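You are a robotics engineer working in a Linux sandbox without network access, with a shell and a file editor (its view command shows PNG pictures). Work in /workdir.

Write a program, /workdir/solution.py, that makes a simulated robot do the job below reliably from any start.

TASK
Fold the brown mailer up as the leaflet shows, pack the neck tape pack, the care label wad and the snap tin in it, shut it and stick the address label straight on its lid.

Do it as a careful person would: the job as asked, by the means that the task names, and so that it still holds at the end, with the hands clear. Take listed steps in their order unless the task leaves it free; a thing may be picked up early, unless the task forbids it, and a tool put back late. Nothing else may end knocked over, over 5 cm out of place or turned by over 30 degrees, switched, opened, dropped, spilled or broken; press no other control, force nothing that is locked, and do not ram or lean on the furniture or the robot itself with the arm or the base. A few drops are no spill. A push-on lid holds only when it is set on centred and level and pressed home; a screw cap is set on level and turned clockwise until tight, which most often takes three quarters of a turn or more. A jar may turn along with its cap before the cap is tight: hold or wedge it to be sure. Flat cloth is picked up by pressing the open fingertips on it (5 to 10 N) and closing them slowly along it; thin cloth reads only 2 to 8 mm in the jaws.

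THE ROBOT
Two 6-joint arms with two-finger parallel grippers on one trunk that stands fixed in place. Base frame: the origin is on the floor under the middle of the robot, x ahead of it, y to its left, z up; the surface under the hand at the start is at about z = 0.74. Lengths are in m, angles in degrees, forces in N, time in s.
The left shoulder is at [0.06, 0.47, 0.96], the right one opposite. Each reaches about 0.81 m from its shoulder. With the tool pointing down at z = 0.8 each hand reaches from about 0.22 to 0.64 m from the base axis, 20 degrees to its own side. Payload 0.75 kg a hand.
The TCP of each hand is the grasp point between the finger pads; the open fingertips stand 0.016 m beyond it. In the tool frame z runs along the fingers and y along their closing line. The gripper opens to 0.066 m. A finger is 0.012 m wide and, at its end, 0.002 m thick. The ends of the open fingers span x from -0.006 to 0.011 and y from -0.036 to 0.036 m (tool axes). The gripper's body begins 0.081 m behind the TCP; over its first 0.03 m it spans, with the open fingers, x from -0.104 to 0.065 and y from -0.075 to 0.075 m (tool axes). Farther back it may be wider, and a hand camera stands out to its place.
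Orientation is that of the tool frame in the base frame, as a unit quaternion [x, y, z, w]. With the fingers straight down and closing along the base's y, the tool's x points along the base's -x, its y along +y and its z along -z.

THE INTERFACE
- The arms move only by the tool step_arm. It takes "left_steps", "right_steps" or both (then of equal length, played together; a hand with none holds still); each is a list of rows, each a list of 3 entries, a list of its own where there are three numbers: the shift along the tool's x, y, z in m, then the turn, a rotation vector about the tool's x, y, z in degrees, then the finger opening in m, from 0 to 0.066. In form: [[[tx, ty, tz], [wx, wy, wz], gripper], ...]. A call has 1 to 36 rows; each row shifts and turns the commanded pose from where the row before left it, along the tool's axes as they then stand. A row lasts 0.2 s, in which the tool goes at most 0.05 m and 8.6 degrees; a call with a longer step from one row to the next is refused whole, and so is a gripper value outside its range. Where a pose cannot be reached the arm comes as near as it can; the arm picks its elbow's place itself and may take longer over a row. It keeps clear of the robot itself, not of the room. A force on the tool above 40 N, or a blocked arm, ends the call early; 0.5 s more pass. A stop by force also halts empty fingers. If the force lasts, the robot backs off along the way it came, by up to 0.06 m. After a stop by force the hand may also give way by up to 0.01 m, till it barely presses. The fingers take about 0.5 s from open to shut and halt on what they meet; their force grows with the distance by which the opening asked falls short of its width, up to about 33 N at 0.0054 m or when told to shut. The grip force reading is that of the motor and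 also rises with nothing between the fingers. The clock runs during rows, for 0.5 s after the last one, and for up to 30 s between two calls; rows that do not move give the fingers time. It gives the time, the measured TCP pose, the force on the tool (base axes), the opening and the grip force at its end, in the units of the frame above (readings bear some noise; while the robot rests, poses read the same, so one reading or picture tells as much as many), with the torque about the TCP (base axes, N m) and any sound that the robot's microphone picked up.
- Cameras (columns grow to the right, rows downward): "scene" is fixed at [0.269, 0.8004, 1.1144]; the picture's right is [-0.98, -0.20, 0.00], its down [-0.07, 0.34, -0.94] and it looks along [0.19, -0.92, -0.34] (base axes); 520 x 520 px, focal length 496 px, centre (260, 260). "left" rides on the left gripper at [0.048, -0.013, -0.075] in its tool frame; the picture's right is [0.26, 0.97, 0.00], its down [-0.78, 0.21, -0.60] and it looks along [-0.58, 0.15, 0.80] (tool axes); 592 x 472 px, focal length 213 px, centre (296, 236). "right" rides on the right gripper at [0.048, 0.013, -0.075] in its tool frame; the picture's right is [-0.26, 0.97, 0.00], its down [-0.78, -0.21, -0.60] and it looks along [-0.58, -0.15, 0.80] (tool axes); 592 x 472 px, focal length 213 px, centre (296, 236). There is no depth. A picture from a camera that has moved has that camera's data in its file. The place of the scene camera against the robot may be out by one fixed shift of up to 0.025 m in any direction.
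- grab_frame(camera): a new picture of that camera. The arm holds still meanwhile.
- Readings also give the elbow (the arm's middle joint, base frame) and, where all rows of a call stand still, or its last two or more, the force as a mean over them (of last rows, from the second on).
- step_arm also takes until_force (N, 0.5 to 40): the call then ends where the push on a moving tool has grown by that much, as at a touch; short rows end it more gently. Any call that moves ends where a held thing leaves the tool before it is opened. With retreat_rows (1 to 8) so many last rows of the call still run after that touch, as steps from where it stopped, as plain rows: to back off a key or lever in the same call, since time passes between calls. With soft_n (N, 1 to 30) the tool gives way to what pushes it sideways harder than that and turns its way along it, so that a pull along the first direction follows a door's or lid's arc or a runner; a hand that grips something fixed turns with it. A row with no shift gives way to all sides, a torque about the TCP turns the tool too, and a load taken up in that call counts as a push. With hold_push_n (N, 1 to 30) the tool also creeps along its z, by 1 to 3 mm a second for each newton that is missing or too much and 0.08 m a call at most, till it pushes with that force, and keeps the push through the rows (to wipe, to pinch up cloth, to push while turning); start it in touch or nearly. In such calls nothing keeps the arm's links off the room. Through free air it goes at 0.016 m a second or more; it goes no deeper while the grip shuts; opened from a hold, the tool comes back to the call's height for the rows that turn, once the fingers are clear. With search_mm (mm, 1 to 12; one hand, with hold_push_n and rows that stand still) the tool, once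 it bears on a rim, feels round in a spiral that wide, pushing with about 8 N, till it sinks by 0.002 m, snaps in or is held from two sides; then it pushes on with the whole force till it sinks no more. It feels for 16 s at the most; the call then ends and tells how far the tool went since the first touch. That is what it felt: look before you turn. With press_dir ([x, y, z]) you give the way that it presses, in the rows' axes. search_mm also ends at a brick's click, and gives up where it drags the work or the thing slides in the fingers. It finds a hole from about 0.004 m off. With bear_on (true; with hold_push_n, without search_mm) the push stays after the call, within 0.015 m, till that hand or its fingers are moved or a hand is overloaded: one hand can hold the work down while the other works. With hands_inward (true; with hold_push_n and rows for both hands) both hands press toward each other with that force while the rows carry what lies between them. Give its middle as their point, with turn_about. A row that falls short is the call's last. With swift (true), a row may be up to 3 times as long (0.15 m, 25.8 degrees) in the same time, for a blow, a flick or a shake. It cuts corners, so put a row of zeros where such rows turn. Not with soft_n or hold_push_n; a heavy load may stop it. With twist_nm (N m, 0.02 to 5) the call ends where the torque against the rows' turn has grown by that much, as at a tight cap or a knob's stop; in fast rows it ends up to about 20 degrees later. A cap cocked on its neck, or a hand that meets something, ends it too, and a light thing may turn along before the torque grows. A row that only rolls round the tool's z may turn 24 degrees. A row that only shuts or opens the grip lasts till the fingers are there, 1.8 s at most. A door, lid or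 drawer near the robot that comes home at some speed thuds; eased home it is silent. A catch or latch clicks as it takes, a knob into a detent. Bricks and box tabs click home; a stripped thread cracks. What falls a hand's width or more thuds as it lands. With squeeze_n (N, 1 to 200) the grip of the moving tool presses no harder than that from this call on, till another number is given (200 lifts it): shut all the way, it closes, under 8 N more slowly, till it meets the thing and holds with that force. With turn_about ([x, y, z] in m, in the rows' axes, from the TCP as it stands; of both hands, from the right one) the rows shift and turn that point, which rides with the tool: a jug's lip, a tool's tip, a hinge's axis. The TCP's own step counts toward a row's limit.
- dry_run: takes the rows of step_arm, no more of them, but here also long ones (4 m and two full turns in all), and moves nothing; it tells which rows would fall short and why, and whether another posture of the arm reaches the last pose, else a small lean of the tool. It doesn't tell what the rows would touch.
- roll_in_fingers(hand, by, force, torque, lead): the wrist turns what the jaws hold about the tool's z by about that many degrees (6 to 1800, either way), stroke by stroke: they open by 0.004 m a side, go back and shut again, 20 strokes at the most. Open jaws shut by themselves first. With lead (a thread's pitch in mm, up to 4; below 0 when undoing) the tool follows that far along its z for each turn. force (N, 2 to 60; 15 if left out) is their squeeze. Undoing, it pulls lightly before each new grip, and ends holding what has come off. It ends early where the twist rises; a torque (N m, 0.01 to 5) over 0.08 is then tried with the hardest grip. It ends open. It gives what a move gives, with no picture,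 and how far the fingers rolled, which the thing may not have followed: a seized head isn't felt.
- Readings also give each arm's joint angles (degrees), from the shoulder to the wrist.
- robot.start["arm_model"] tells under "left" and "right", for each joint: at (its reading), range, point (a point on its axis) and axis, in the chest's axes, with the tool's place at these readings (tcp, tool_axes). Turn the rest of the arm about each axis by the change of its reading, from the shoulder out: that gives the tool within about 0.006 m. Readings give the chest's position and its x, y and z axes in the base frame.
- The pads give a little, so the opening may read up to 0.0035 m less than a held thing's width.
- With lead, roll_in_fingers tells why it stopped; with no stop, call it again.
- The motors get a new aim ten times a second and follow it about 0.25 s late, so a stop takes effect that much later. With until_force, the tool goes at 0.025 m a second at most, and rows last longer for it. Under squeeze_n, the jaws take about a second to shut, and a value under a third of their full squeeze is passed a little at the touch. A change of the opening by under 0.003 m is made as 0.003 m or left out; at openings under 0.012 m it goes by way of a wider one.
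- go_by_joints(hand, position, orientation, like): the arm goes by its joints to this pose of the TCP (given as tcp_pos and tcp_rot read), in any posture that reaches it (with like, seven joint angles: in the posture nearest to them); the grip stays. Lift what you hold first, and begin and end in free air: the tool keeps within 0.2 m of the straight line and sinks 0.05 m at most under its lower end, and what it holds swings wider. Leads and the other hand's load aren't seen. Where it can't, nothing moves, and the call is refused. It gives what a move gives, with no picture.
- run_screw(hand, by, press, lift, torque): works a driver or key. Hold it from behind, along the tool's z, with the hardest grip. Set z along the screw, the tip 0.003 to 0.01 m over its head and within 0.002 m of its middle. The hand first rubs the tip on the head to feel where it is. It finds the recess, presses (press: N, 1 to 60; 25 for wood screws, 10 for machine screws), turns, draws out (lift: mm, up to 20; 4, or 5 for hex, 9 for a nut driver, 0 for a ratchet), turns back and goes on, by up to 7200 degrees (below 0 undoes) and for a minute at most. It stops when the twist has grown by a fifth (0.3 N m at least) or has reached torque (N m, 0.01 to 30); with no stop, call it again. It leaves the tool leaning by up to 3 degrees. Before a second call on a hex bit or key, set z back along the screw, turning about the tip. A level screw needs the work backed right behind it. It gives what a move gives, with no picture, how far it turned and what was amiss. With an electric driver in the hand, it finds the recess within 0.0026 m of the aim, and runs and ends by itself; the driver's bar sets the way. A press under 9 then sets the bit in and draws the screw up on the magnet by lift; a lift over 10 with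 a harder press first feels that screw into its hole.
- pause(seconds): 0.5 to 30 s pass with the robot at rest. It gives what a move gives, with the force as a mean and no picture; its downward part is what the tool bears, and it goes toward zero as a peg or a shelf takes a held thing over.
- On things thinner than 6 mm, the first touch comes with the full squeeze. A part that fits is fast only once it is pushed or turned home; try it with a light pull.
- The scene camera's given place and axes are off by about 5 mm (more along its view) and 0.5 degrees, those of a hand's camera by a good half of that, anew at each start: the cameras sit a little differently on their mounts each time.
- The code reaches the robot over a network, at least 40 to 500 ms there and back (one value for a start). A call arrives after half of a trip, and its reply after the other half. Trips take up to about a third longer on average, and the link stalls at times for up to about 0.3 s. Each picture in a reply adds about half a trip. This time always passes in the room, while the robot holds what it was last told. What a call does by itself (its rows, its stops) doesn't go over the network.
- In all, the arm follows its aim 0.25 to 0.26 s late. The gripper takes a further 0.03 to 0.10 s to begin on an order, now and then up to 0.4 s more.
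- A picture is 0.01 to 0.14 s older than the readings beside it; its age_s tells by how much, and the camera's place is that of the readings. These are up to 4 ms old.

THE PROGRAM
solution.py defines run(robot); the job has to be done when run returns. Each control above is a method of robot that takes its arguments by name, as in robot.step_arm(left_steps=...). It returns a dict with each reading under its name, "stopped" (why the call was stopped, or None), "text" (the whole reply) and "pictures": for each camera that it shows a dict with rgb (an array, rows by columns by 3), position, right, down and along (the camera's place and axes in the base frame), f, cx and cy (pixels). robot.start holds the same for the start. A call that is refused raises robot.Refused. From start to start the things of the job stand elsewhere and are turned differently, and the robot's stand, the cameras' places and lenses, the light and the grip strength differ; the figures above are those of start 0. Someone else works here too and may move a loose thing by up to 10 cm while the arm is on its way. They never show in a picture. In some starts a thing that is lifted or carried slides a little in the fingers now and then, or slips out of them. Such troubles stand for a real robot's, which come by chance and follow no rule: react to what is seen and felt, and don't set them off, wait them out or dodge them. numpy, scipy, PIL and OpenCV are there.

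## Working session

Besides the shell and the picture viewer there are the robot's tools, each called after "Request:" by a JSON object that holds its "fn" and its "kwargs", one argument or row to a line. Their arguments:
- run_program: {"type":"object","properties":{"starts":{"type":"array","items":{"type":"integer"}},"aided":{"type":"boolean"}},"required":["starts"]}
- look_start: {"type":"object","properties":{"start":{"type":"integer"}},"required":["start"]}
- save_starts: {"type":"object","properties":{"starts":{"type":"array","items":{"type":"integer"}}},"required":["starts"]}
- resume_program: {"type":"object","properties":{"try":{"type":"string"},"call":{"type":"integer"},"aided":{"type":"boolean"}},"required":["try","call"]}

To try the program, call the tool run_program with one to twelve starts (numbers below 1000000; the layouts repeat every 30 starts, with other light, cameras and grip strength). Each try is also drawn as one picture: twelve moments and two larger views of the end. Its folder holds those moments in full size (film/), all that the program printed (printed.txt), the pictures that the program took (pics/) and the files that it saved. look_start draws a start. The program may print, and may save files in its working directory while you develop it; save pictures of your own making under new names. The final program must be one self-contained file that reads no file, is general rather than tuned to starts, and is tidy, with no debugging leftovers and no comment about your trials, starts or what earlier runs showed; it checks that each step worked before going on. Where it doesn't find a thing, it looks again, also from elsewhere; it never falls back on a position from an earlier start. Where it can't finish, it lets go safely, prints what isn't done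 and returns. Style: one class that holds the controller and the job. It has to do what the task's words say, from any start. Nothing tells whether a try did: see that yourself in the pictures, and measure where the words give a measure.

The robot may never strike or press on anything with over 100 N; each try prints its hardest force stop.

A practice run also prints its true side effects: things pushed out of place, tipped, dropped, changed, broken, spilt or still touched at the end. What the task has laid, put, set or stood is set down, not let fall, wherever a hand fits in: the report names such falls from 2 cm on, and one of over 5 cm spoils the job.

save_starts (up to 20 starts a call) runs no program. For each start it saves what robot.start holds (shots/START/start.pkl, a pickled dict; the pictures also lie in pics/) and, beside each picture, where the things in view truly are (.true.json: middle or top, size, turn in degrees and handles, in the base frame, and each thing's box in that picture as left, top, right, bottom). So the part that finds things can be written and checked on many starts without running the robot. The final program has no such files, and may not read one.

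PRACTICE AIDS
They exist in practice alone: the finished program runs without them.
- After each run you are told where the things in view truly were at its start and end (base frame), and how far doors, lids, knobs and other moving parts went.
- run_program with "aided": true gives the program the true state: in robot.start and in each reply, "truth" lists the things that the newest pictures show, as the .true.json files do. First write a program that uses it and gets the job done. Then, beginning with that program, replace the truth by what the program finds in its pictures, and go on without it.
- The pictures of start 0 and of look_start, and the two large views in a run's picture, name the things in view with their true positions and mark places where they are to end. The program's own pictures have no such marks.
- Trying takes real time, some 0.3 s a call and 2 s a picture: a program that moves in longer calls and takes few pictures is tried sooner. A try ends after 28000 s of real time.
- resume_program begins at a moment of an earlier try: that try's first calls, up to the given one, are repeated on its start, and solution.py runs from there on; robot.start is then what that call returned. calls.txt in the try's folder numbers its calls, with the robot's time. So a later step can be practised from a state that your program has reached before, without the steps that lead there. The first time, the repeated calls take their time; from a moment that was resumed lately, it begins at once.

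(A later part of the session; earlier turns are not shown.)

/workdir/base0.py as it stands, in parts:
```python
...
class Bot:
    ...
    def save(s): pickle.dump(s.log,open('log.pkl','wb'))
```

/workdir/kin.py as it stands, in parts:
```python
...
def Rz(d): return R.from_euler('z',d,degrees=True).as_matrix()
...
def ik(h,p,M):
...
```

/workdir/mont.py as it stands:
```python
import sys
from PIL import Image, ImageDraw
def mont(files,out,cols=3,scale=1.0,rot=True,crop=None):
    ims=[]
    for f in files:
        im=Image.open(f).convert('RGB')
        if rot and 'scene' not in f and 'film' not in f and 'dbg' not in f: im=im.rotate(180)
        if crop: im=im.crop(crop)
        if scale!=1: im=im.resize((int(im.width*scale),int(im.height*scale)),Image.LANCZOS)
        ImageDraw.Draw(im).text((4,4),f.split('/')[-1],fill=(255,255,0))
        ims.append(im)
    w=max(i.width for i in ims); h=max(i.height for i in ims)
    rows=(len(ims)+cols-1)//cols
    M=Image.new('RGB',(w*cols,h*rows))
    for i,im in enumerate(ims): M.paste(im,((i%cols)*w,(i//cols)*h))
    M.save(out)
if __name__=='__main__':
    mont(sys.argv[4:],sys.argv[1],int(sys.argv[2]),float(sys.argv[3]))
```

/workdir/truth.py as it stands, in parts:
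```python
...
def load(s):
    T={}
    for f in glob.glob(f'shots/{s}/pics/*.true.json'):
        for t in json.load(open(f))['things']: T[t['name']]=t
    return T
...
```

Request:
{"fn": "run_program", "kwargs": {
  "starts": [0,5,4],
  "aided": true
}}

```text
start 0: the program ran to its end; ended at 130 s after 102 calls; force stops 0; side effects: none; picture: runs/005_start0/film.png
truly, at the start (base frame, m): brown mailer middle [0.345, -0.038, 0.741], turned -85.0 degrees; neck tape pack middle [0.523, 0.207, 0.756], turned -171.0 degrees; brown mailer inside top [0.348, -0.038, 0.743], turned -85.0 degrees; care label wad middle [0.495, 0.343, 0.757], turned -164.0 degrees; snap tin middle [0.504, 0.276, 0.757], turned -168.0 degrees; address label middle [0.372, -0.342, 0.816], turned -75.0 degrees; brown mailer right outer wall middle [0.356, -0.163, 0.741], turned to -0.0 degrees (shut 90.0, open 0.0); brown mailer right front ear middle [0.269, -0.161, 0.741], turned to -0.0 degrees (shut 90.0, open 0.0); brown mailer right wall top middle [0.359, -0.198, 0.741], turned to 0.0 degrees (shut 90.0, open 0.0); brown mailer left inner wall middle [0.327, 0.155, 0.741], turned to 0.0 degrees (shut 90.0, open 0.0); brown mailer right inner wall middle [0.362, -0.232, 0.741], turned to 0.0 degrees (shut 90.0, open 0.0); brown mailer right back ear middle [0.441, -0.145, 0.741], turned to 0.0 degrees (shut 90.0, open 0.0); brown mailer left wall top middle [0.33, 0.121, 0.741], turned to 0.0 degrees (shut 90.0, open 0.0); brown mailer front wall middle [0.257, -0.046, 0.741], turned to 0.0 degrees (shut 90.0, open 0.0); brown mailer left outer wall middle [0.333, 0.086, 0.741], turned to -0.0 degrees (shut 90.0, open 0.0); brown mailer back wall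 middle [0.432, -0.03, 0.741], turned to -0.0 degrees (shut 90.0, open 0.0)
truly, at the end (base frame, m): brown mailer middle [0.345, -0.038, 0.741], turned -85.0 degrees; neck tape pack middle [0.523, 0.207, 0.756], turned -171.0 degrees; brown mailer inside top [0.348, -0.038, 0.743], turned -85.0 degrees; care label wad middle [0.495, 0.343, 0.757], turned -164.0 degrees; snap tin middle [0.504, 0.276, 0.757], turned -168.0 degrees; address label middle [0.372, -0.342, 0.816], turned -75.0 degrees; pressing cloth middle [0.47, -0.509, 0.762], its own corners [[0.421, -0.591, 0.75], [0.524, -0.583, 0.748], [0.528, -0.434, 0.767], [0.391, -0.445, 0.796]], 35% lying open; cloth dish middle [0.47, -0.52, 0.752], turned -90.0 degrees; label feeder middle [0.431, -0.327, 0.777], turned -75.0 degrees; brown mailer right inner wall middle [0.362, -0.232, 0.741], turned to 0.0 degrees (shut 90.0, open 0.0); brown mailer right wall top middle [0.359, -0.198, 0.741], turned to 0.0 degrees (shut 90.0, open 0.0); trim board middle [0.509, 0.274, 0.744], turned -168.0 degrees; olive t-shirt middle [0.672, -0.496, 0.789], its own corners (two of the hem, then the upper outer ends) [[0.69, -0.575, 0.746], [0.661, -0.48, 0.745], [0.781, -0.567, 0.757], [0.616, -0.56, 0.745]], the middle of its top edge [0.71, -0.413, 0.751], 11% lying open; brown mailer right front ear middle [0.269, -0.161, 0.741], turned to -0.0 degrees (shut 90.0, open 0.0); brown mailer right outer wall middle [0.356, -0.163, 0.741], turned to -0.0 degrees (shut 90.0, open 0.0); brown mailer left inner wall middle [0.327, 0.155, 0.741], turned to 0.0 degrees (shut 90.0, open 0.0)
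truly, parts that move: brown mailer right outer wall turns from 90 (shut) to 0 (open) degrees: -0 at the start, -0 to -0 on the way, -0 at the end; brown mailer right front ear turns from 90 (shut) to 0 (open) degrees: -0 at the start, -0 to -0 on the way, -0 at the end; brown mailer right wall top turns from 90 (shut) to 0 (open) degrees: 0 at the start, 0 to 0 on the way, 0 at the end; brown mailer left inner wall turns from 90 (shut) to 0 (open) degrees: 0 at the start, 0 to 0 on the way, 0 at the end; brown mailer right inner wall turns from 90 (shut) to 0 (open) degrees: 0 at the start, 0 to 0 on the way, 0 at the end; brown mailer right back ear turns from 90 (shut) to 0 (open) degrees: 0 at the start, 0 to 0 on the way, 0 at the end; brown mailer left wall top turns from 90 (shut) to 0 (open) degrees: 0 at the start, 0 to 0 on the way, 0 at the end; brown mailer front wall turns from 90 (shut) to 0 (open) degrees: 0 at the start, 0 to 0 on the way, 0 at the end
  0.2  1.2 -0.7] [-5.5, 18.2, -3.0]
left [51. 39. 64. -9. 54. 38.] [ -1.4  -0.5 -21. ] [ 1.9  1.5 -0. ] [ -1.4  -0.4 -21. ] [ 0.1  2.6 -1.4  0.2  1.2 -0.2] [9.5, -12.0, -0.3]
left [ 58.  19.  96.  -0.  53. -14.] [ 4.   0.3 -9.7] [1.2 0.4 0.6] [  2.9   1.1 -10.2] [-0.2  1.7 -0.7 -0.4  0.5  0.3] [5.2, -8.2, -2.5]
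right [50. 22. 87. 14. 78. -2.] [ 0.3 -2.9  4.9] [ 0.1 -0.7 -0.6] [ 0.8 -0.6  4.8] [-0.1 -0.6 -0.  -0.2 -0.   0.3] [-3.9, -4.6, -0.2]
right [ 63.  41.  76. -12.  65.   2.] [ 0.4 -3.7  5.8] [-0.2  0.3 -0.5] [ 1.7 -2.7  5.2] [-0.2 -0.5  0.  -0.1  0.7 -0.1] [-3.4, -7.8, 1.9]
right [ 49.  43.  56.   6.  47. -31.] [-1.9 -3.3  1.1] [-0.7  0.2 -0.1] [-1.2 -1.9  2.2] [-0.  -0.5  0.4 -0.2  0.2  0.1] [-7.4, -7.2, -0.3]
right [60. 37. 84. -8. 62. 12.] [ 2.4  0.4 -6.8] [-0.5 -0.2  0.1] [ 0.7 -0.3 -7.3] [ 0.1  1.2 -0.6 -0.4  0.1  0.1] [3.7, 5.6, -2.9]
right [ 55.  10. 103. -17.  52.   7.] [-0.1  2.8 -8.1] [-1.1  0.5 -0.4] [ 0.   2.  -7.2] [ 0.3  1.5 -0.8 -0.3  0.5  0.5] [4.2, 7.9, -1.0]
right [ 61.  28.  85. -15.  61. -19.] [ 1.7 -1.4  2.8] [ 0.6 -0.4 -0.8] [ 1.8 -0.7  2.6] [-0.2 -0.3  0.  -0.2 -0.   0.2] [-5.1, -7.8, -0.3]
right [ 61.  26.  94. -12.  50. -17.] [ 3.  -0.1 -9.9] [-1.9  0.2  0. ] [  2.5  -0.2 -10.1] [-0.1  2.  -1.4 -0.7  0.9  0.1] [4.8, 9.1, -3.5]
right [ 44.  49.  67.  30.  53. -52.] [-1.2 -0.3  3.8] [-0.4 -0.6 -0.2] [-0.5  1.2  3.9] [ 0.3 -0.5  0.  -0.6 -0.2  0.8] [-7.9, -7.2, 2.0]
right [47. 56. 46. 17. 71. 61.] [ 2.  -1.1  4. ] [ 0.1 -0.3 -0. ] [ 2.2 -0.8  4. ] [-0.2 -0.  -0.6 -0.1  0.5  0. ] [-9.9, -11.2, -0.1]
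right [57. 34. 71.  0. 69. 17.] [  0.9  -2.1 -13. ] [-1.2  0.9 -0.7] [  0.6  -2.6 -13.1] [-0.2  1.6 -0.2 -0.1  0.3  0.2] [3.7, 5.1, -2.2]
right [ 40.  32.  81.  18.  59. -62.] [1.1 2.7 2.1] [ 0.1 -0.1 -0.2] [1.1 2.5 2. ] [ 0.1  0.3 -0.8 -0.1  0.3  0.2] [1.5, 1.7, 1.9]
right [45. 33. 70.  3. 93. 58.] [-0.2  0.8  3.6] [ 0.4 -0.5  0.5] [-0.1  0.9  3.8] [ 0.1 -0.5  0.1 -0.  -0.2 -0.3] [-7.1, -7.9, -1.3]
right [54. 33. 62.  8. 79. 41.] [ 1.  -3.1  2.2] [-0.6  0.1 -0.6] [ 1.7 -1.2  2.3] [-0.2  0.3 -0.8 -0.3  0.9  0.3] [-5.7, -9.0, -2.0]
right [ 42.  40.  50.  -1.  97. -38.] [-1.6  0.2  3.5] [ 0.4 -0.1 -0.5] [-0.5 -0.1  3.3] [ 0.  -0.5  0.2  0.  -0.1  0.2] [-5.7, -3.8, -0.5]
right [54. 20. 96. -1. 55. 11.] [ 2.3 -0.9 -8.2] [-1.1  0.9  0.1] [ 2.3 -1.2 -8.2] [-0.2  1.5 -0.8 -0.3  0.5 -0. ] [6.4, 6.4, -1.2]
right [ 61.  42.  67.  -0.  58. -28.] [ 2.7 -2.4  4.4] [-0.1 -0.4 -0.6] [ 3.1 -1.   4.7] [-0.1 -0.3 -0.5 -0.6  0.6  0.4] [-5.7, -9.7, -0.5]

start 5: the program ran to its end; ended at 129 s after 102 calls; force stops 0; side effects: none; picture: runs/005_start5/film.png
truly, at the start (base frame, m): brown mailer middle [0.35, 0.013, 0.741], turned -90.0 degrees; neck tape pack middle [0.432, 0.344, 0.756], turned 131.0 degrees; brown mailer inside top [0.354, 0.013, 0.743], turned -90.0 degrees; care label wad middle [0.531, 0.441, 0.757], turned 138.0 degrees; snap tin middle [0.48, 0.397, 0.757], turned 134.0 degrees; address label middle [0.355, -0.283, 0.816], turned -94.0 degrees; brown mailer front wall middle [0.263, 0.013, 0.741], turned to 0.0 degrees (shut 90.0, open 0.0); brown mailer right front ear middle [0.263, -0.102, 0.741], turned to -0.0 degrees (shut 90.0, open 0.0); trim board middle [0.481, 0.392, 0.744], turned 134.0 degrees; brown mailer right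 outer wall middle [0.35, -0.112, 0.741], turned to -0.0 degrees (shut 90.0, open 0.0); brown mailer left front ear middle [0.264, 0.128, 0.741], turned to -0.0 degrees (shut 90.0, open 0.0); brown mailer right wall top middle [0.35, -0.147, 0.741], turned to 0.0 degrees (shut 90.0, open 0.0); brown mailer back wall middle [0.439, 0.013, 0.741], turned to -0.0 degrees (shut 90.0, open 0.0); brown mailer left outer wall middle [0.351, 0.138, 0.741], turned to -0.0 degrees (shut 90.0, open 0.0); brown mailer right back ear middle [0.437, -0.102, 0.741], turned to 0.0 degrees (shut 90.0, open 0.0); brown mailer right inner wall middle [0.35, -0.181, 0.741], turned to 0.0 degrees (shut 90.0, open 0.0)
truly, at the end (base frame, m): brown mailer middle [0.35, 0.013, 0.741], turned -90.0 degrees; neck tape pack middle [0.432, 0.344, 0.756], turned 131.0 degrees; brown mailer inside top [0.354, 0.013, 0.743], turned -90.0 degrees; care label wad middle [0.531, 0.441, 0.757], turned 138.0 degrees; snap tin middle [0.48, 0.397, 0.757], turned 134.0 degrees; address label middle [0.355, -0.283, 0.816], turned -94.0 degrees; pressing cloth middle [0.471, -0.458, 0.762], its own corners [[0.421, -0.541, 0.75], [0.525, -0.533, 0.748], [0.528, -0.384, 0.767], [0.392, -0.395, 0.796]], 35% lying open; cloth dish middle [0.47, -0.47, 0.752], turned -90.0 degrees; label feeder middle [0.416, -0.287, 0.777], turned -94.0 degrees; trim board middle [0.481, 0.392, 0.744], turned 134.0 degrees; brown mailer left inner wall middle [0.351, 0.207, 0.741], turned to 0.0 degrees (shut 90.0, open 0.0); brown mailer right inner wall middle [0.35, -0.181, 0.741], turned to 0.0 degrees (shut 90.0, open 0.0); brown mailer left wall top middle [0.351, 0.173, 0.741], turned to 0.0 degrees (shut 90.0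, open 0.0); olive t-shirt middle [0.672, -0.446, 0.789], its own corners (two of the hem, then the upper outer ends) [[0.69, -0.525, 0.746], [0.661, -0.43, 0.745], [0.781, -0.517, 0.757], [0.616, -0.51, 0.745]], the middle of its top edge [0.71, -0.363, 0.751], 11% lying open
truly, parts that move: brown mailer front wall turns from 90 (shut) to 0 (open) degrees: 0 at the start, 0 to 0 on the way, 0 at the end; brown mailer right front ear turns from 90 (shut) to 0 (open) degrees: -0 at the start, -0 to -0 on the way, -0 at the end; brown mailer right outer wall turns from 90 (shut) to 0 (open) degrees: -0 at the start, -0 to -0 on the way, -0 at the end; brown mailer left front ear turns from 90 (shut) to 0 (open) degrees: -0 at the start, -0 to -0 on the way, -0 at the end; brown mailer right wall top turns from 90 (shut) to 0 (open) degrees: 0 at the start, 0 to 0 on the way, 0 at the end; brown mailer back wall turns from 90 (shut) to 0 (open) degrees: -0 at the start, -0 to -0 on the way, -0 at the end; brown mailer left outer wall turns from 90 (shut) to 0 (open) degrees: -0 at the start, -0 to -0 on the way, -0 at the end; brown mailer right back ear turns from 90 (shut) to 0 (open) degrees: 0 at the start, 0 to 0 on the way, 0 at the end
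10.0, 1.0]
left [ 53.  48.  48. -13.  89.  37.] [-0.8  0.7 -0.1] [ 0.4 -0.5 -0.5] [-0.3  1.  -0. ] [ 0.2 -0.4  0.9 -0.5 -0.5  0. ] [-7.8, 9.8, -0.9]
left [ 53.   9. 103.  -7.  51.  33.] [ 4.3  0.8 -7.7] [1.3 0.4 0.3] [ 3.3  1.9 -8. ] [-0.4  1.4 -0.5 -0.4  0.5 -0.1] [5.6, -6.8, 0.4]
right [ 63.  42.  85. -41.  30.  58.] [ 0.2 -3.7  6.7] [ 0.3  0.1 -0.5] [ 0.9 -1.6  6.1] [-0.2 -0.9  0.4  0.3  0.1  0. ] [-4.5, -7.7, 2.5]
right [ 41.  38.  56.  10.  63. -15.] [-3.  -4.   2.4] [ 0.3 -0.3 -0.6] [-2.1 -3.5  3.4] [-0.2 -1.2  1.7  0.2 -0.8  0. ] [-9.6, -8.2, -3.3]
right [ 62.  19.  99. -17.  41.  46.] [ 4.1 -0.1 -9.1] [-1.1  0.6 -0.3] [ 2.7 -0.3 -9.6] [-0.2  1.7 -0.8 -0.1  0.4 -0.2] [4.9, 8.3, -1.0]
right [53. 30. 73. 14. 83.  3.] [-0.3 -1.6  4.6] [ 0.5 -0.5 -0.3] [-0.1 -1.2  4.6] [-0.1 -0.8  0.4 -0.1 -0.2 -0. ] [-6.0, -7.7, -2.2]
right [ 65.  51.  56. -11.  74.   2.] [-0.9 -5.3  6.6] [ 0.   0.2 -0.4] [ 0.5 -4.4  6. ] [-0.2 -1.3  1.3 -0.1 -0.   0.1] [-5.0, -11.1, 1.4]
right [53. 29. 97. 17. 46. -3.] [-0.2 -1.6 -7.6] [-1.2  0.5  0.2] [-1.2 -2.6 -7.7] [-0.   1.1 -0.3 -0.1  0.5  0.1] [5.7, 7.8, -3.4]
right [62. 46. 68. -7. 70. 13.] [ 0.3 -2.1  3.3] [ 0.6 -0.2 -0.1] [ 1.6 -1.5  3.6] [-0.1 -0.7  0.7 -0.3 -0.5 -0.2] [-4.8, -9.9, 0.8]
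right [ 58.  18.  91. -17.  56.  10.] [ 0.5  1.6 -8.8] [-0.8  0.8 -0.4] [ 0.2  0.7 -9.1] [ 0.   1.5 -0.7  0.3  0.5  0.2] [4.4, 9.1, -0.3]
right [ 63.  38.  69. -14.  68. -18.] [ 0.2 -3.9  3.9] [ 0.5 -0.2 -0.6] [ 0.3 -2.6  3.3] [-0.2 -0.8  1.   0.  -0.5  0.3] [-5.1, -10.4, 0.5]
right [ 37.  40.  81.  24.  45. -72.] [-3.2  0.3  8.4] [-0.3 -0.2  0.1] [-2.9  0.7  8.2] [ 0.3 -1.1  0.3 -0.3  0.6  0.6] [-7.7, -4.4, 2.2]
right [ 63.  34.  80. -11.  56. -16.] [  1.3  -6.8 -12.3] [-1.1  0.7 -0.2] [  1.4  -6.2 -10.7] [-0.4  0.8  0.6 -0.1 -0.2 -0.1] [-0.1, -1.7, -4.1]
right [ 47.  59.  48.  26.  61. -43.] [-2.4 -2.   4.1] [-0.  -0.4 -0.2] [-1.6 -0.8  4.1] [ 0.2 -1.1  1.4 -0.2 -0.6  0.1] [-9.9, -11.5, 1.1]
right [59. 45. 50.  0. 78. 19.] [  1.1  -3.8 -20. ] [-1.7  1.   0. ] [  1.7  -3.6 -17.1] [-0.2  1.9 -0.3 -0.3  0.4  0.1] [-1.7, -2.1, -4.3]
right [ 44.  40.  68.  17.  64. -56.] [ -2.8  -0.9 -11.3] [-0.9  0.7 -0.2] [ -2.9  -0.9 -10.9] [ 0.2  1.1  0.2  0.1 -0.2  0.1] [7.5, 7.3, -1.8]
right [ 71.  34.  93. -40.  66. 100.] [-0.4 -0.8  5.7] [ 0.5 -0.2  0.2] [-0.5 -0.7  5.8] [ 0.  -0.9  0.4  0.   0.  -0. ] [-1.8, -8.8, 2.0]
right [ 49.  43.  53.   4. 101.  62.] [1.5 0.9 4.3] [ 0.3 -1.  -0.3] [1.3 1.4 4.6] [-0.  -0.1 -0.8  0.1  0.3  0. ] [-10.2, -9.8, -1.4]

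start 4: the program ran to its end; ended at 155 s after 102 calls; force stops 0; side effects: none; picture: runs/005_start4/film.png
truly, at the start (base frame, m): brown mailer middle [0.327, 0.123, 0.741], turned -95.0 degrees; neck tape pack middle [0.38, 0.443, 0.756], turned 68.0 degrees; brown mailer inside top [0.331, 0.122, 0.743], turned -95.0 degrees; care label wad middle [0.51, 0.399, 0.757], turned 75.0 degrees; snap tin middle [0.448, 0.424, 0.757], turned 71.0 degrees; address label middle [0.371, -0.257, 0.816], turned -78.0 degrees; brown mailer right outer wall middle [0.316, -0.002, 0.741], turned to -0.0 degrees (shut 90.0, open 0.0); brown mailer right front ear middle [0.23, 0.016, 0.741], turned to -0.0 degrees (shut 90.0, open 0.0); brown mailer right wall top middle [0.313, -0.037, 0.741], turned to 0.0 degrees (shut 90.0, open 0.0); brown mailer right inner wall middle [0.31, -0.071, 0.741], turned to 0.0 degrees (shut 90.0, open 0.0); brown mailer front wall middle [0.239, 0.13, 0.741], turned to 0.0 degrees (shut 90.0, open 0.0); brown mailer right back ear middle [0.403, 0.0, 0.741], turned to 0.0 degrees (shut 90.0, open 0.0); brown mailer back wall middle [0.414, 0.115, 0.741], turned to -0.0 degrees (shut 90.0, open 0.0); brown mailer right lid wing middle [0.492, 0.002, 0.741], turned to 0.0 degrees (shut 90.0, open 0.0); brown mailer left front ear middle [0.25, 0.245, 0.741], turned to -0.0 degrees (shut 90.0, open 0.0); brown mailer left outer wall middle [0.337, 0.247, 0.741], turned to -0.0 degrees (shut 90.0, open 0.0)
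truly, at the end (base frame, m): brown mailer middle [0.327, 0.123, 0.741], turned -95.0 degrees; neck tape pack middle [0.38, 0.443, 0.756], turned 68.0 degrees; brown mailer inside top [0.331, 0.122, 0.743], turned -95.0 degrees; care label wad middle [0.51, 0.399, 0.757], turned 75.0 degrees; snap tin middle [0.448, 0.424, 0.757], turned 71.0 degrees; address label middle [0.371, -0.257, 0.816], turned -78.0 degrees; pressing cloth middle [0.47, -0.459, 0.762], its own corners [[0.421, -0.541, 0.75], [0.524, -0.533, 0.748], [0.528, -0.384, 0.767], [0.391, -0.395, 0.796]], 35% lying open; cloth dish middle [0.47, -0.47, 0.752], turned -90.0 degrees; trim board middle [0.444, 0.421, 0.744], turned 71.0 degrees; brown mailer left inner wall middle [0.343, 0.316, 0.741], turned to 0.0 degrees (shut 90.0, open 0.0); brown mailer left wall top middle [0.34, 0.282, 0.741], turned to 0.0 degrees (shut 90.0, open 0.0); label feeder middle [0.431, -0.244, 0.777], turned -78.0 degrees; brown mailer left outer wall middle [0.337, 0.247, 0.741], turned to -0.0 degrees (shut 90.0, open 0.0); brown mailer left front ear middle [0.25, 0.245, 0.741], turned to -0.0 degrees (shut 90.0, open 0.0); brown mailer left back ear middle [0.423, 0.23, 0.741], turned to 0.0 degrees (shut 90.0, open 0.0); olive t-shirt middle [0.672, -0.446, 0.789], its own corners (two of the hem, then the upper outer ends) [[0.69, -0.525, 0.746], [0.661, -0.43, 0.745], [0.781, -0.517, 0.757], [0.616, -0.51, 0.745]], the middle of its top edge [0.71, -0.363, 0.751], 11% lying open
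truly, parts that move: brown mailer right outer wall turns from 90 (shut) to 0 (open) degrees: -0 at the start, -0 to -0 on the way, -0 at the end; brown mailer right front ear turns from 90 (shut) to 0 (open) degrees: -0 at the start, -0 to -0 on the way, -0 at the end; brown mailer right wall top turns from 90 (shut) to 0 (open) degrees: 0 at the start, 0 to 0 on the way, 0 at the end; brown mailer right inner wall turns from 90 (shut) to 0 (open) degrees: 0 at the start, 0 to 0 on the way, 0 at the end; brown mailer front wall turns from 90 (shut) to 0 (open) degrees: 0 at the start, 0 to 0 on the way, 0 at the end; brown mailer right back ear turns from 90 (shut) to 0 (open) degrees: 0 at the start, 0 to 0 on the way, 0 at the end; brown mailer back wall turns from 90 (shut) to 0 (open) degrees: -0 at the start, -0 to -0 on the way, -0 at the end; brown mailer right lid wing turns from 90 (shut) to 0 (open) degrees: 0 at the start, 0 to 0 on the way, 0 at the end
-0.6  0.2  0.4 -0.2] [7.3, -6.2, -1.0]
left [49. 45. 57.  3. 77. 68.] [ 1.5  5.4 -2.1] [ 0.5 -0.3 -0.2] [ 1.7  3.8 -2.4] [-0.2 -0.1  0.5 -0.4 -0.3 -0.4] [-4.8, 5.8, 0.5]
left [ 49.   9. 120.  13.  35. -28.] [ -0.8   1.1 -10.5] [ 1.6  0.9 -0.2] [ -0.7   1.4 -10.1] [ 0.1  1.7 -0.4 -0.7  0.2  0.3] [4.7, -6.2, -2.1]
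right [ 58.  50.  50. -10.  65.  31.] [ 0.4 -2.3  5.1] [ 0.7  0.1 -0.5] [ 1.  -1.5  4.8] [-0.3 -0.8  0.6  0.5 -0.2 -0.1] [-6.8, -11.7, -0.4]
right [65. 51. 49.  1. 77. 47.] [3.8 0.4 7.4] [ 1.  -0.5 -0. ] [3.1 0.6 7. ] [-0.2 -0.7  0.1  0.1 -0.4 -0.3] [-1.0, -2.8, 1.8]
right [ 70.  61.  48. -30.  49.  48.] [ 1.  -1.6  6.3] [-0.   0.7 -0.4] [ 1.4 -0.6  5.6] [-0.3 -0.4 -0.5  0.9  0.8 -0.8] [-3.3, -12.1, 2.3]
right [ 70.  35.  71. -18.  54.  51.] [  0.4  -0.2 -13.9] [-0.9  0.3 -0. ] [ -0.6  -1.4 -13.9] [-0.   1.3  0.2 -0.  -0.4  0.1] [4.6, 11.0, -1.7]
right [61. 53. 32. 15. 98. 16.] [ 0.2 -0.1  6.3] [ 0.7 -0.7 -0.3] [0.  0.2 6.9] [ 0.1 -1.1  0.9 -0.1 -0.6 -0.1] [-8.0, -13.9, -1.8]
right [63. 42. 71. 13. 56. 11.] [ -1.3  -2.7 -11.7] [-1.4  1.  -0.2] [ -1.2  -2.7 -11.4] [-0.1  1.4 -0.5  0.1  0.6  0.1] [5.9, 10.7, -2.4]
right [ 67.  36.  62. -17.  70.  15.] [  0.4  -2.5 -18. ] [-1.   1.4 -0.4] [  0.9  -2.4 -16.5] [-0.3  1.4  0.4  0.6 -0.4 -0. ] [1.7, 0.3, -3.7]
right [ 48.  52.  59.  17.  52. -55.] [-0.8  1.3  6.5] [ 0.3  0.  -0.3] [-0.9  2.4  6.4] [ 0.1 -0.4 -0.4  0.2  0.4  0.4] [-8.0, -8.9, 1.2]
right [ 70.  57.  36. -11.  78. -13.] [0.8 0.6 7.5] [0.8 0.1 0.1] [1.3 0.7 8.1] [-0.1 -0.6 -0.3  0.2  0.2 -0.2] [-5.3, -15.1, -0.4]
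right [ 77.  53.  57. -36.  83.  94.] [0.8 1.7 6.7] [0.5 0.  0.1] [0.7 1.5 6.9] [-0.1 -0.5 -0.3  0.2  0.2 -0.4] [-2.1, -9.9, 1.3]
right [65. 47. 49. -2. 75. 23.] [0.8 0.1 6.2] [ 0.9 -0.4 -0.1] [0.4 0.6 6.6] [-0.  -0.9  0.4  0.1 -0.5 -0.1] [-6.0, -11.9, -1.9]
right [ 45.  40.  55.  23.  63. -40.] [ 0.2 -1.7 -8. ] [-0.6  0.9 -0.4] [ 0.2 -1.1 -6.8] [-0.2  0.7  0.   0.4  0.2  0. ] [-3.7, -2.6, -3.1]
right [ 60.  62.  36. -16.  50.  49.] [1.1 2.1 5.9] [0.6 0.2 0.1] [1.7 2.4 6.1] [-0.1  0.5 -1.8  0.6  0.8 -0.5] [-6.3, -12.7, 1.7]
right [ 71.  26.  72. -19.  56.  14.] [  2.6   2.5 -12. ] [-0.3  0.5 -0.4] [  2.3   1.3 -12.3] [-0.3  1.5 -0.2  0.2 -0.4  0.1] [4.3, 10.2, -0.5]
right [ 72.  61.  38. -16.  74.  30.] [1.6 2.4 5.5] [ 0.5 -0.1  0.3] [1.8 2.4 5.4] [-0.2  0.2 -1.4  0.1  0.6 -0.6] [-4.4, -15.8, 0.2]
right [63. 43. 65. 11. 66. 15.] [  0.8  -0.2 -15.1] [-1.1  0.3  0.1] [ -0.1  -0.4 -14.8] [-0.1  2.  -0.9  0.1  0.2 -0.1] [3.7, 9.4, -2.9]
```

```bash
cd /workdir; ls runs/005_start0 | head; python3 - <<'E'
import pickle, numpy as np
from kin import *
np.set_printoptions(linewidth=200,suppress=True,precision=1)
for s in (0,):
    L=pickle.load(open(f'runs/005_start{s}/log.pkl','rb'))
    prev={}
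    for e in L:
        h=e['cam']
        if h=='scene': continue
        q=np.delete(e['read'][h+'_joint angles'],2)
        qs=ik(h,*e['cmd'][h]); qc=min(qs,key=lambda a:abs(a-q).sum())
        if h in prev: print(h[0],'dq',np.round(qc-prev[h]).astype(int),'err',q-qc,'F',e['read'][h+'_wrist_force'])
        prev[h]=qc
E
```

```text
calls.txt
film
film.png
log.pkl
pics
printed.txt
solution.py
l dq [  4   4 -14   3  16  64] err [-0.1 -0.4  0.  -0.3  0.1  0. ] F [-8.7, 11.1, -0.5]
l dq [ 17   8 -20 -24  13  65] err [-0.1 -0.  -0.3 -0.3  0.3 -0.2] F [-5.4, 18.3, -1.1]
l dq [ -8 -22  30   8 -13 -95] err [ 0.2  2.3 -0.9 -0.4  0.2  0.3] F [6.6, -11.4, -1.3]
l dq [-14  -3  10   0 -33  53] err [ 0.   1.7 -0.4  0.4  0.8 -0.5] F [6.7, -8.1, -1.3]
l dq [ 12   0   9  15  -3 -52] err [-0.1 -0.3 -0.3 -0.6  0.1  0.3] F [0.8, -1.4, 1.4]
l dq [-10   4 -23  -5  27  37] err [ 0.1 -0.3  0.2  0.   0.1 -0.4] F [-8.7, 10.2, -1.8]
l dq [ -3   8 -16  -6  -3 -47] err [ 0.  -0.  -0.5  0.1  0.9  0.1] F [-11.7, 12.0, -2.8]
l dq [  0  -2  22  22  -6 -11] err [ 0.   1.3 -1.2 -0.3  0.8  0.2] F [5.2, -6.1, 0.4]
l dq [ 20  11 -18 -29   5  22] err [-0.3 -0.3  0.4 -0.1 -0.1 -0.4] F [-6.7, 15.1, -0.5]
l dq [-10 -38  46   5 -17  47] err [ 0.2  1.9 -0.4 -0.3  0.3  0.2] F [5.1, -9.0, -0.3]
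l dq [  3  26  -8  -8 -35  -5] err [-0.  -0.3 -0.1  0.   1.1  0.4] F [-4.8, 7.8, 3.4]
l dq [ -5   4 -16  15  41 -10] err [ 0.1 -0.3  0.2 -0.2  0.4  0.2] F [-6.5, 8.4, 1.3]
l dq [ 16   7 -32 -19  13  26] err [ 0.   1.  -2.   0.2  1.2 -0.7] F [-5.5, 18.2, -3.0]
l dq [-21 -15  26  11 -20 -10] err [ 0.1  2.6 -1.4  0.2  1.2 -0.2] F [9.5, -12.0, -0.3]
l dq [  7 -19  32   9  -1 -53] err [-0.2  1.7 -0.7 -0.4  0.5  0.3] F [5.2, -8.2, -2.5]
r dq [ 13  19 -11 -26 -13   4] err [-0.2 -0.5  0.  -0.1  0.7 -0.1] F [-3.4, -7.8, 1.9]
r dq [-14   3 -20  18 -18 -33] err [-0.  -0.5  0.4 -0.2  0.2  0.1] F [-7.4, -7.2, -0.3]
r dq [ 11  -7  29 -13  15  43] err [ 0.1  1.2 -0.6 -0.4  0.1  0.1] F [3.7, 5.6, -2.9]
r dq [ -5 -27  18  -9 -10  -4] err [ 0.3  1.5 -0.8 -0.3  0.5  0.5] F [4.2, 7.9, -1.0]
r dq [  6  18 -18   2   9 -26] err [-0.2 -0.3  0.  -0.2 -0.   0.2] F [-5.1, -7.8, -0.3]
r dq [  0  -2   9   3 -11   2] err [-0.1  2.  -1.4 -0.7  0.9  0.1] F [4.8, 9.1, -3.5]
r dq [-17  23 -27  42   4 -35] err [ 0.3 -0.5  0.  -0.6 -0.2  0.8] F [-7.9, -7.2, 2.0]
r dq [  3   7 -21 -12  17 112] err [-0.2 -0.  -0.6 -0.1  0.5  0. ] F [-9.9, -11.2, -0.1]
r dq [ 10 -22  24 -17  -2 -44] err [-0.2  1.6 -0.2 -0.1  0.3  0.2] F [3.7, 5.1, -2.2]
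r dq [-17  -2  11  18 -10 -79] err [ 0.1  0.3 -0.8 -0.1  0.3  0.2] F [1.5, 1.7, 1.9]
r dq [  5   1 -11 -15  34 120] err [ 0.1 -0.5  0.1 -0.  -0.2 -0.3] F [-7.1, -7.9, -1.3]
r dq [  9   0  -8   5 -15 -17] err [-0.2  0.3 -0.8 -0.3  0.9  0.3] F [-5.7, -9.0, -2.0]
r dq [-12   7 -12  -9  18 -79] err [ 0.  -0.5  0.2  0.  -0.1  0.2] F [-5.7, -3.8, -0.5]
r dq [ 12 -20  46   0 -43  49] err [-0.2  1.5 -0.8 -0.3  0.5 -0. ] F [6.4, 6.4, -1.2]
r dq [  7  22 -29   1   4 -39] err [-0.1 -0.3 -0.5 -0.6  0.6  0.4] F [-5.7, -9.7, -0.5]
```

```bash
cd /workdir; python3 mont.py dbg/a.png 4 0.8 $(ls runs/005_start5/pics/*left.png | sed -n 2,7p) $(ls runs/005_start5/pics/*right.png | sed -n 2,7p)
```

```text
(no output)
```

View /workdir/dbg/a.png

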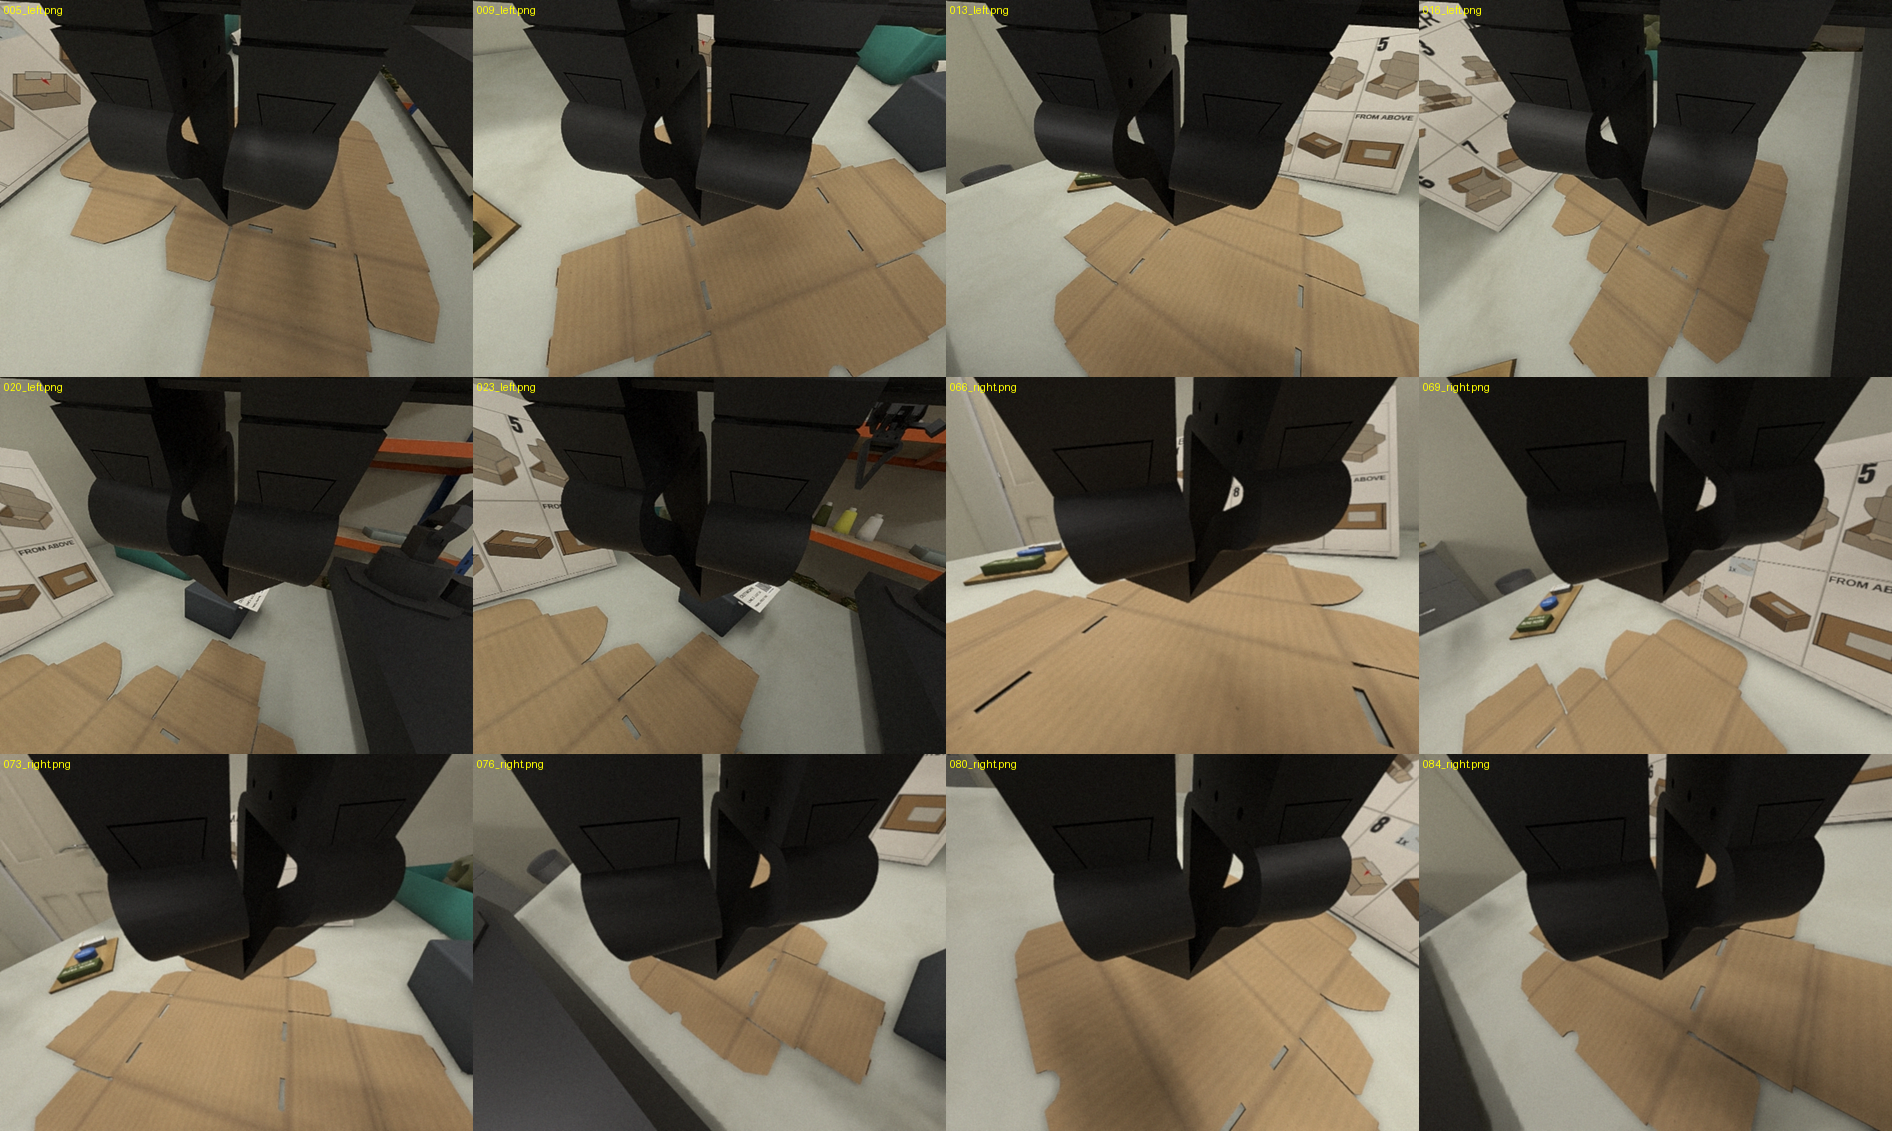

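```bash
cd /workdir; cat > flat.py <<'E'
import numpy as np, cv2, pickle
from scipy.spatial.transform import Rotation as R
from scipy.ndimage import map_coordinates
from kin import *
TH=0.003
HALF=np.array([(-110,0),(-112.5,7),(-119.6,10),(-119.6,90),(-117,90),(-117,118),(-103,141),(-63,141),(-60,138),(-60,93),None or (-57.5,93),(-57.5,156.3),(-53.5,156.3),(-53.5,163.2),(-50,223),(-39,223),(-38,226),(-20,226),(-19,223),
 (19,223),(20,226),(38,226),(39,223),(50,223),(53.5,163.2),(53.5,156.3),(57.5,156.3),(57.5,93),(60,93),(60,138),(63,141),(103,141),(117,118),(117,90),(119.6,90),(119.6,82),(122,82),(126,98),(135,112),(148,125),(165,135),(203,135),(222,83),(229,83),(229,80),(269,80),(279.6,75.6),(284,65),(284,0)])/1000
def samples(HALF,step=0.003):
    P=np.vstack([HALF,(HALF*[1,-1])[-2:0:-1]])
    polys=[P]
    for su in (1,-1):
        for sv in (1,-1):
            Q=np.array([(17.5,84),(41.5,84),(41.5,89),(17.5,89)])/1000*[su,sv]
            polys.append(Q if su*sv>0 else Q[::-1])
    pts=[];nrm=[]
    for k,P in enumerate(polys):
        for a,b in zip(P,np.roll(P,-1,0)):
            L=np.linalg.norm(b-a)
            if L<0.006: continue
            if k==0 and max(abs(a[0]),abs(b[0]))<0.061 and min(abs(a[0]),abs(b[0]))>0.057 and L<0.05: continue
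            t=(b-a)/L; n=np.array([-t[1],t[0]])
            for x in np.linspace(0.002,L-0.002,max(1,int(L/step))):
                p=a+t*x
                if k==0 and 0.057<abs(p[0])<0.061 and abs(p[1])<0.143: continue
                pts.append(p); nrm.append(n)
    return np.array(pts),np.array(nrm),polys
PTS,NRM,POLYS=samples(HALF)
def project(c,pos,M,P):
    d=(P-pos)@M
    z=np.maximum(d[...,2],1e-3)
    return np.stack([c['cx']-0.5+c['f']*d[...,0]/z,c['cy']-0.5+c['f']*d[...,1]/z],-1),d[...,2]
def feats(c):
    im=c['rgb'].astype(np.float32)
    g=cv2.GaussianBlur(im,(0,0),0.7)
    br=(g[...,0]-g[...,2])/(g.sum(-1)+30)
    dark=(g.max(-1)<60).astype(np.uint8)
    dark=cv2.dilate(cv2.morphologyEx(dark,cv2.MORPH_OPEN,np.ones((7,7),np.uint8)),np.ones((7,7),np.uint8))
    return g[...,2],br,dark
def match(c,F,pos,M,rad):
    blue,br,dark=F
    side=((pos[:2]-PTS)*NRM).sum(1)>0
    P=np.c_[PTS,np.where(side,0,TH)]
    uv,z=project(c,pos,M,P)
    T=np.c_[NRM[:,1],-NRM[:,0],0*side]
    t=project(c,pos,M,P+T*1e-4)[0]-uv; t/=np.linalg.norm(t,axis=1,keepdims=True)+1e-12
    n=np.c_[-t[:,1],t[:,0]]
    o=project(c,pos,M,P+np.c_[NRM,0*side]*1e-4)[0]-uv
    n*=np.sign((n*o).sum(1))[:,None]
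    H,W=blue.shape
    ok=(z>0.03)&(uv[:,0]>3)&(uv[:,0]<W-4)&(uv[:,1]>3)&(uv[:,1]<H-4)
    s=np.arange(-rad-3,rad+3.01,0.5)
    Q=uv[:,None]+n[:,None]*s[None,:,None]
    get=lambda I,o=1:map_coordinates(I,[Q[...,1],Q[...,0]],order=o,mode='nearest')
    B=get(blue);K=get(br);D=get(dark,0)
    G=(B[:,7:-5]-B[:,5:-7])
    dk=K[:,:-12]-K[:,12:] 
    dk=np.maximum(dk,K[:,2:-10]-K[:,8:-4])
    S=G*(dk>0.04)*(D[:,6:-6]==0)*(1-0.3*np.abs(s[6:-6])/rad)
    i=S.argmax(1); r=np.arange(len(i)); ok&=(S[r,i]>4)&(i>0)&(i<S.shape[1]-1)
    i=np.clip(i,1,S.shape[1]-2)
    a,b,cc=G[r,i-1],G[r,i],G[r,i+1]
    off=s[6:-6][i]+0.5*np.clip(0.5*(a-cc)/np.minimum(a-2*b+cc,-1e-6),-1,1)
    return P[ok],(uv+n*off[:,None])[ok],n[ok],np.where(ok)[0]
def fit(c,pos,M,rads=(16,12,8,5,3,2)):
    F=feats(c); p0,M0=pos.copy(),M.copy(); x=np.zeros(6)
    pose=lambda x:(p0+x[:3],R.from_rotvec(x[3:]).as_matrix()@M0)
    W0=np.diag([1/0.01]*3+[1/0.05]*3)
    for rad in rads:
        P,uv,n,idx=match(c,F,*pose(x),rad)
        if len(P)<10: return None
        res=lambda x:((project(c,*pose(x),P)[0]-uv)*n).sum(1)
        sig=rad/4
        for it in range(5):
            r=res(x); J=np.stack([(res(x+e*1e-5)-r)/1e-5 for e in np.eye(6)],1)
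            w=1/(1+(r/sig)**2)/(sig*3)**2
            A=J.T@(J*w[:,None])+W0@W0
            x=x-np.linalg.solve(A,J.T@(w*r)+W0@W0@x)
    return pose(x),r,np.linalg.inv(A),idx,(P,uv,n)
def campose(c,cen,yaw):
    Mm=Rz(yaw); o=np.array([cen[0],cen[1],0.74])
    return Mm.T@(c['position']-o),Mm.T@np.stack([c['right'],c['down'],c['along']],1)
if __name__=='__main__':
    from PIL import Image
    out=[]; acc=0; wsum=0; vis=[]
    u=np.arange(0.3,-0.135,-0.00025); v=np.arange(0.24,-0.24,-0.00025); U,V=np.meshgrid(u,v,indexing='ij'); G=np.stack([U,V,0*U+TH],-1)
    for s in (0,5,4):
        L=pickle.load(open(f'runs/005_start{s}/log.pkl','rb'))
        m=[t for t in L[0]['truth'] if t['name']=='brown mailer'][0]
        for k,e in enumerate(L[1:]):
            c=e['pic']; pos,M=campose(c,m['centre'],m['yaw']+90)
            f=fit(c,pos,M)
            if f is None: continue
            (p1,M1),r,C,idx,obs=f
            good=len(r)>100 and np.median(abs(r))<0.45
            out.append(dict(s=s,e=e,m=m,pose=(p1,M1),good=good,obs=obs,idx=idx,r=r,C=C))
            if s==5: print(s,e['cam'],len(r),round(np.median(abs(r)),2),np.round((p1-pos)*1000,1),np.round(R.from_matrix(M1@M.T).as_rotvec(degrees=True),1),np.round(np.sqrt(np.diag(C))[:3]*1000,1))
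            if good:
                q,z=project(c,p1,M1,G); q=q.astype(np.float32)
                im=cv2.remap(c['rgb'],q[...,0],q[...,1],cv2.INTER_CUBIC).astype(np.float32)
                ok=cv2.remap(1-feats(c)[2],q[...,0],q[...,1],cv2.INTER_NEAREST)*(z>0.03)
                d=np.linalg.norm(G-p1,axis=-1); w=ok*((p1[2]/d)**4/z**2)**2
                acc=acc+im*w[...,None]; wsum=wsum+w
    pickle.dump(out,open('dbg/fits.pkl','wb'))
    acc=acc+acc[:,::-1]; wsum=wsum+wsum[:,::-1]
    im=np.clip(acc/(wsum[...,None]+1e-9),0,255).astype(np.uint8)
    np.save('dbg/top.npy',im)
    px=lambda p:np.round(np.c_[(0.24-p[:,1])/0.00025,(0.3-p[:,0])/0.00025]*16).astype(np.int32)
    for P in POLYS: cv2.polylines(im,[px(P)],True,(255,0,0),1,cv2.LINE_AA,4)
    for uu in (-0.0566,0.0566,0.1196,0.229): cv2.polylines(im,[px(np.array([(uu,0.05),(uu,0.07)]))],False,(0,0,255),1,cv2.LINE_AA,4)
    for uu,vv in ((0,0.0932),(0,0.1563),(0,0.1632),(0.08,0.09),(-0.1,0.09),(0.16,0.0816)): cv2.polylines(im,[px(np.array([(uu,vv),(uu+0.02,vv)]))],False,(0,0,255),1,cv2.LINE_AA,4)
    Image.fromarray(im[:,:1100]).save('dbg/a.png')
E
python3 flat.py
```

```text
5 left 231 0.3 [-5.1 -2.   2.3] [-0.5 -0.2  2.5] [0.4 0.4 0.3]
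5 left 259 0.29 [-2.3 -6.2  1.3] [-0.2 -0.5  2. ] [0.8 0.5 0.2]
5 left 273 0.36 [-2.4 -5.3  3.4] [-1.7 -1.3  1.3] [0.7 0.9 0.7]
5 left 292 0.39 [-7.1 -6.   1.6] [-0.8 -1.1  1.9] [1.  1.1 0.6]
5 left 202 0.22 [-2.7 -2.4  2.2] [-0.4  0.7  1.2] [2.  1.9 1.8]
5 left 201 0.22 [-2.7 -3.7  3.1] [-0.4  0.8  1.2] [1.6 2.1 1.8]
5 left 258 0.45 [-3.8 -4.3  3.6] [-0.3 -0.5  2.5] [1.7 1.8 0.8]
5 left 199 0.42 [-1.  -2.4  4.1] [-1.8  0.2  1.2] [1.  2.3 1.8]
5 left 207 0.38 [-6.1 -5.4  3.2] [-0.4  0.1  1.7] [0.6 0.8 0.6]
5 left 216 0.39 [-4.8 -3.4  0.6] [-1.1 -0.7  1.9] [1.7 2.6 1.3]
5 left 242 0.4 [-4.3 -6.7  2. ] [-0.5 -0.7  2.1] [1.2 0.9 0.5]
5 left 278 0.28 [-6.7 -4.9  1.3] [-0.7 -0.3  1.8] [1.2 1.1 0.9]
5 left 211 0.32 [-3.7 -4.3  3.3] [0.3 0.2 1.9] [0.9 0.5 0.4]
5 left 181 0.22 [-4.1 -1.4  5. ] [-1.5  0.3  1.9] [0.8 1.  0.5]
5 left 202 0.44 [-3.1 -7.   1.2] [-1.  -1.2  2.1] [1.1 1.1 0.4]
5 left 307 0.29 [-5.6 -7.9  2.3] [-0.9 -0.7  1.8] [1.4 0.8 0.6]
5 right 175 0.35 [-1.3  0.1  0.7] [-0.2  0.   1. ] [0.6 0.5 0.4]
5 right 257 0.32 [-2.7  0.1  3.2] [ 0.9 -0.6  1.8] [1.5 1.4 1.3]
5 right 298 0.33 [-0.2  0.5  0.7] [0.4 0.4 1.7] [0.8 0.6 0.5]
5 right 243 0.31 [-1.   1.1  0.9] [2.5 0.7 2.3] [2.5 1.5 0.8]
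5 right 182 0.31 [-1.3 -0.  -0.8] [0.9 1.5 2.4] [0.4 0.6 0.4]
5 right 190 0.3 [4.2 2.8 2.1] [1.5 1.1 1.7] [1.  0.5 0.5]
5 right 215 0.42 [-0.2  0.3  0.2] [1.2 1.7 2.1] [0.5 0.4 0.4]
5 right 306 0.42 [-0.4  2.3  1.7] [0.3 1.1 2. ] [0.9 0.7 0.6]
5 right 224 0.26 [1.9 0.4 1.4] [0.8 1.8 2.4] [0.9 0.8 0.6]
5 right 193 0.27 [1.5 0.6 0. ] [ 1.7 -0.4  1.2] [0.4 0.3 0.6]
5 right 205 0.29 [1.5 0.9 1.7] [1.  1.5 2.1] [0.9 0.8 0.6]
5 right 113 0.32 [4.3 4.1 2.9] [ 1.4 -0.1  2.7] [2.1 0.8 0.7]
5 right 225 0.35 [0.7 1.1 2.2] [1.1 1.4 2.4] [0.8 1.  0.5]
5 right 196 0.23 [ 2.   0.7 -0. ] [2.3 0.4 1.5] [0.6 0.5 0.4]
5 right 207 0.24 [-2.7 -2.7 -1.7] [-0.6  1.7  1.7] [0.5 0.5 1.1]
5 right 207 0.34 [-1.5 -5.1  1.3] [3.1 1.5 2.7] [0.9 1.4 0.5]
```

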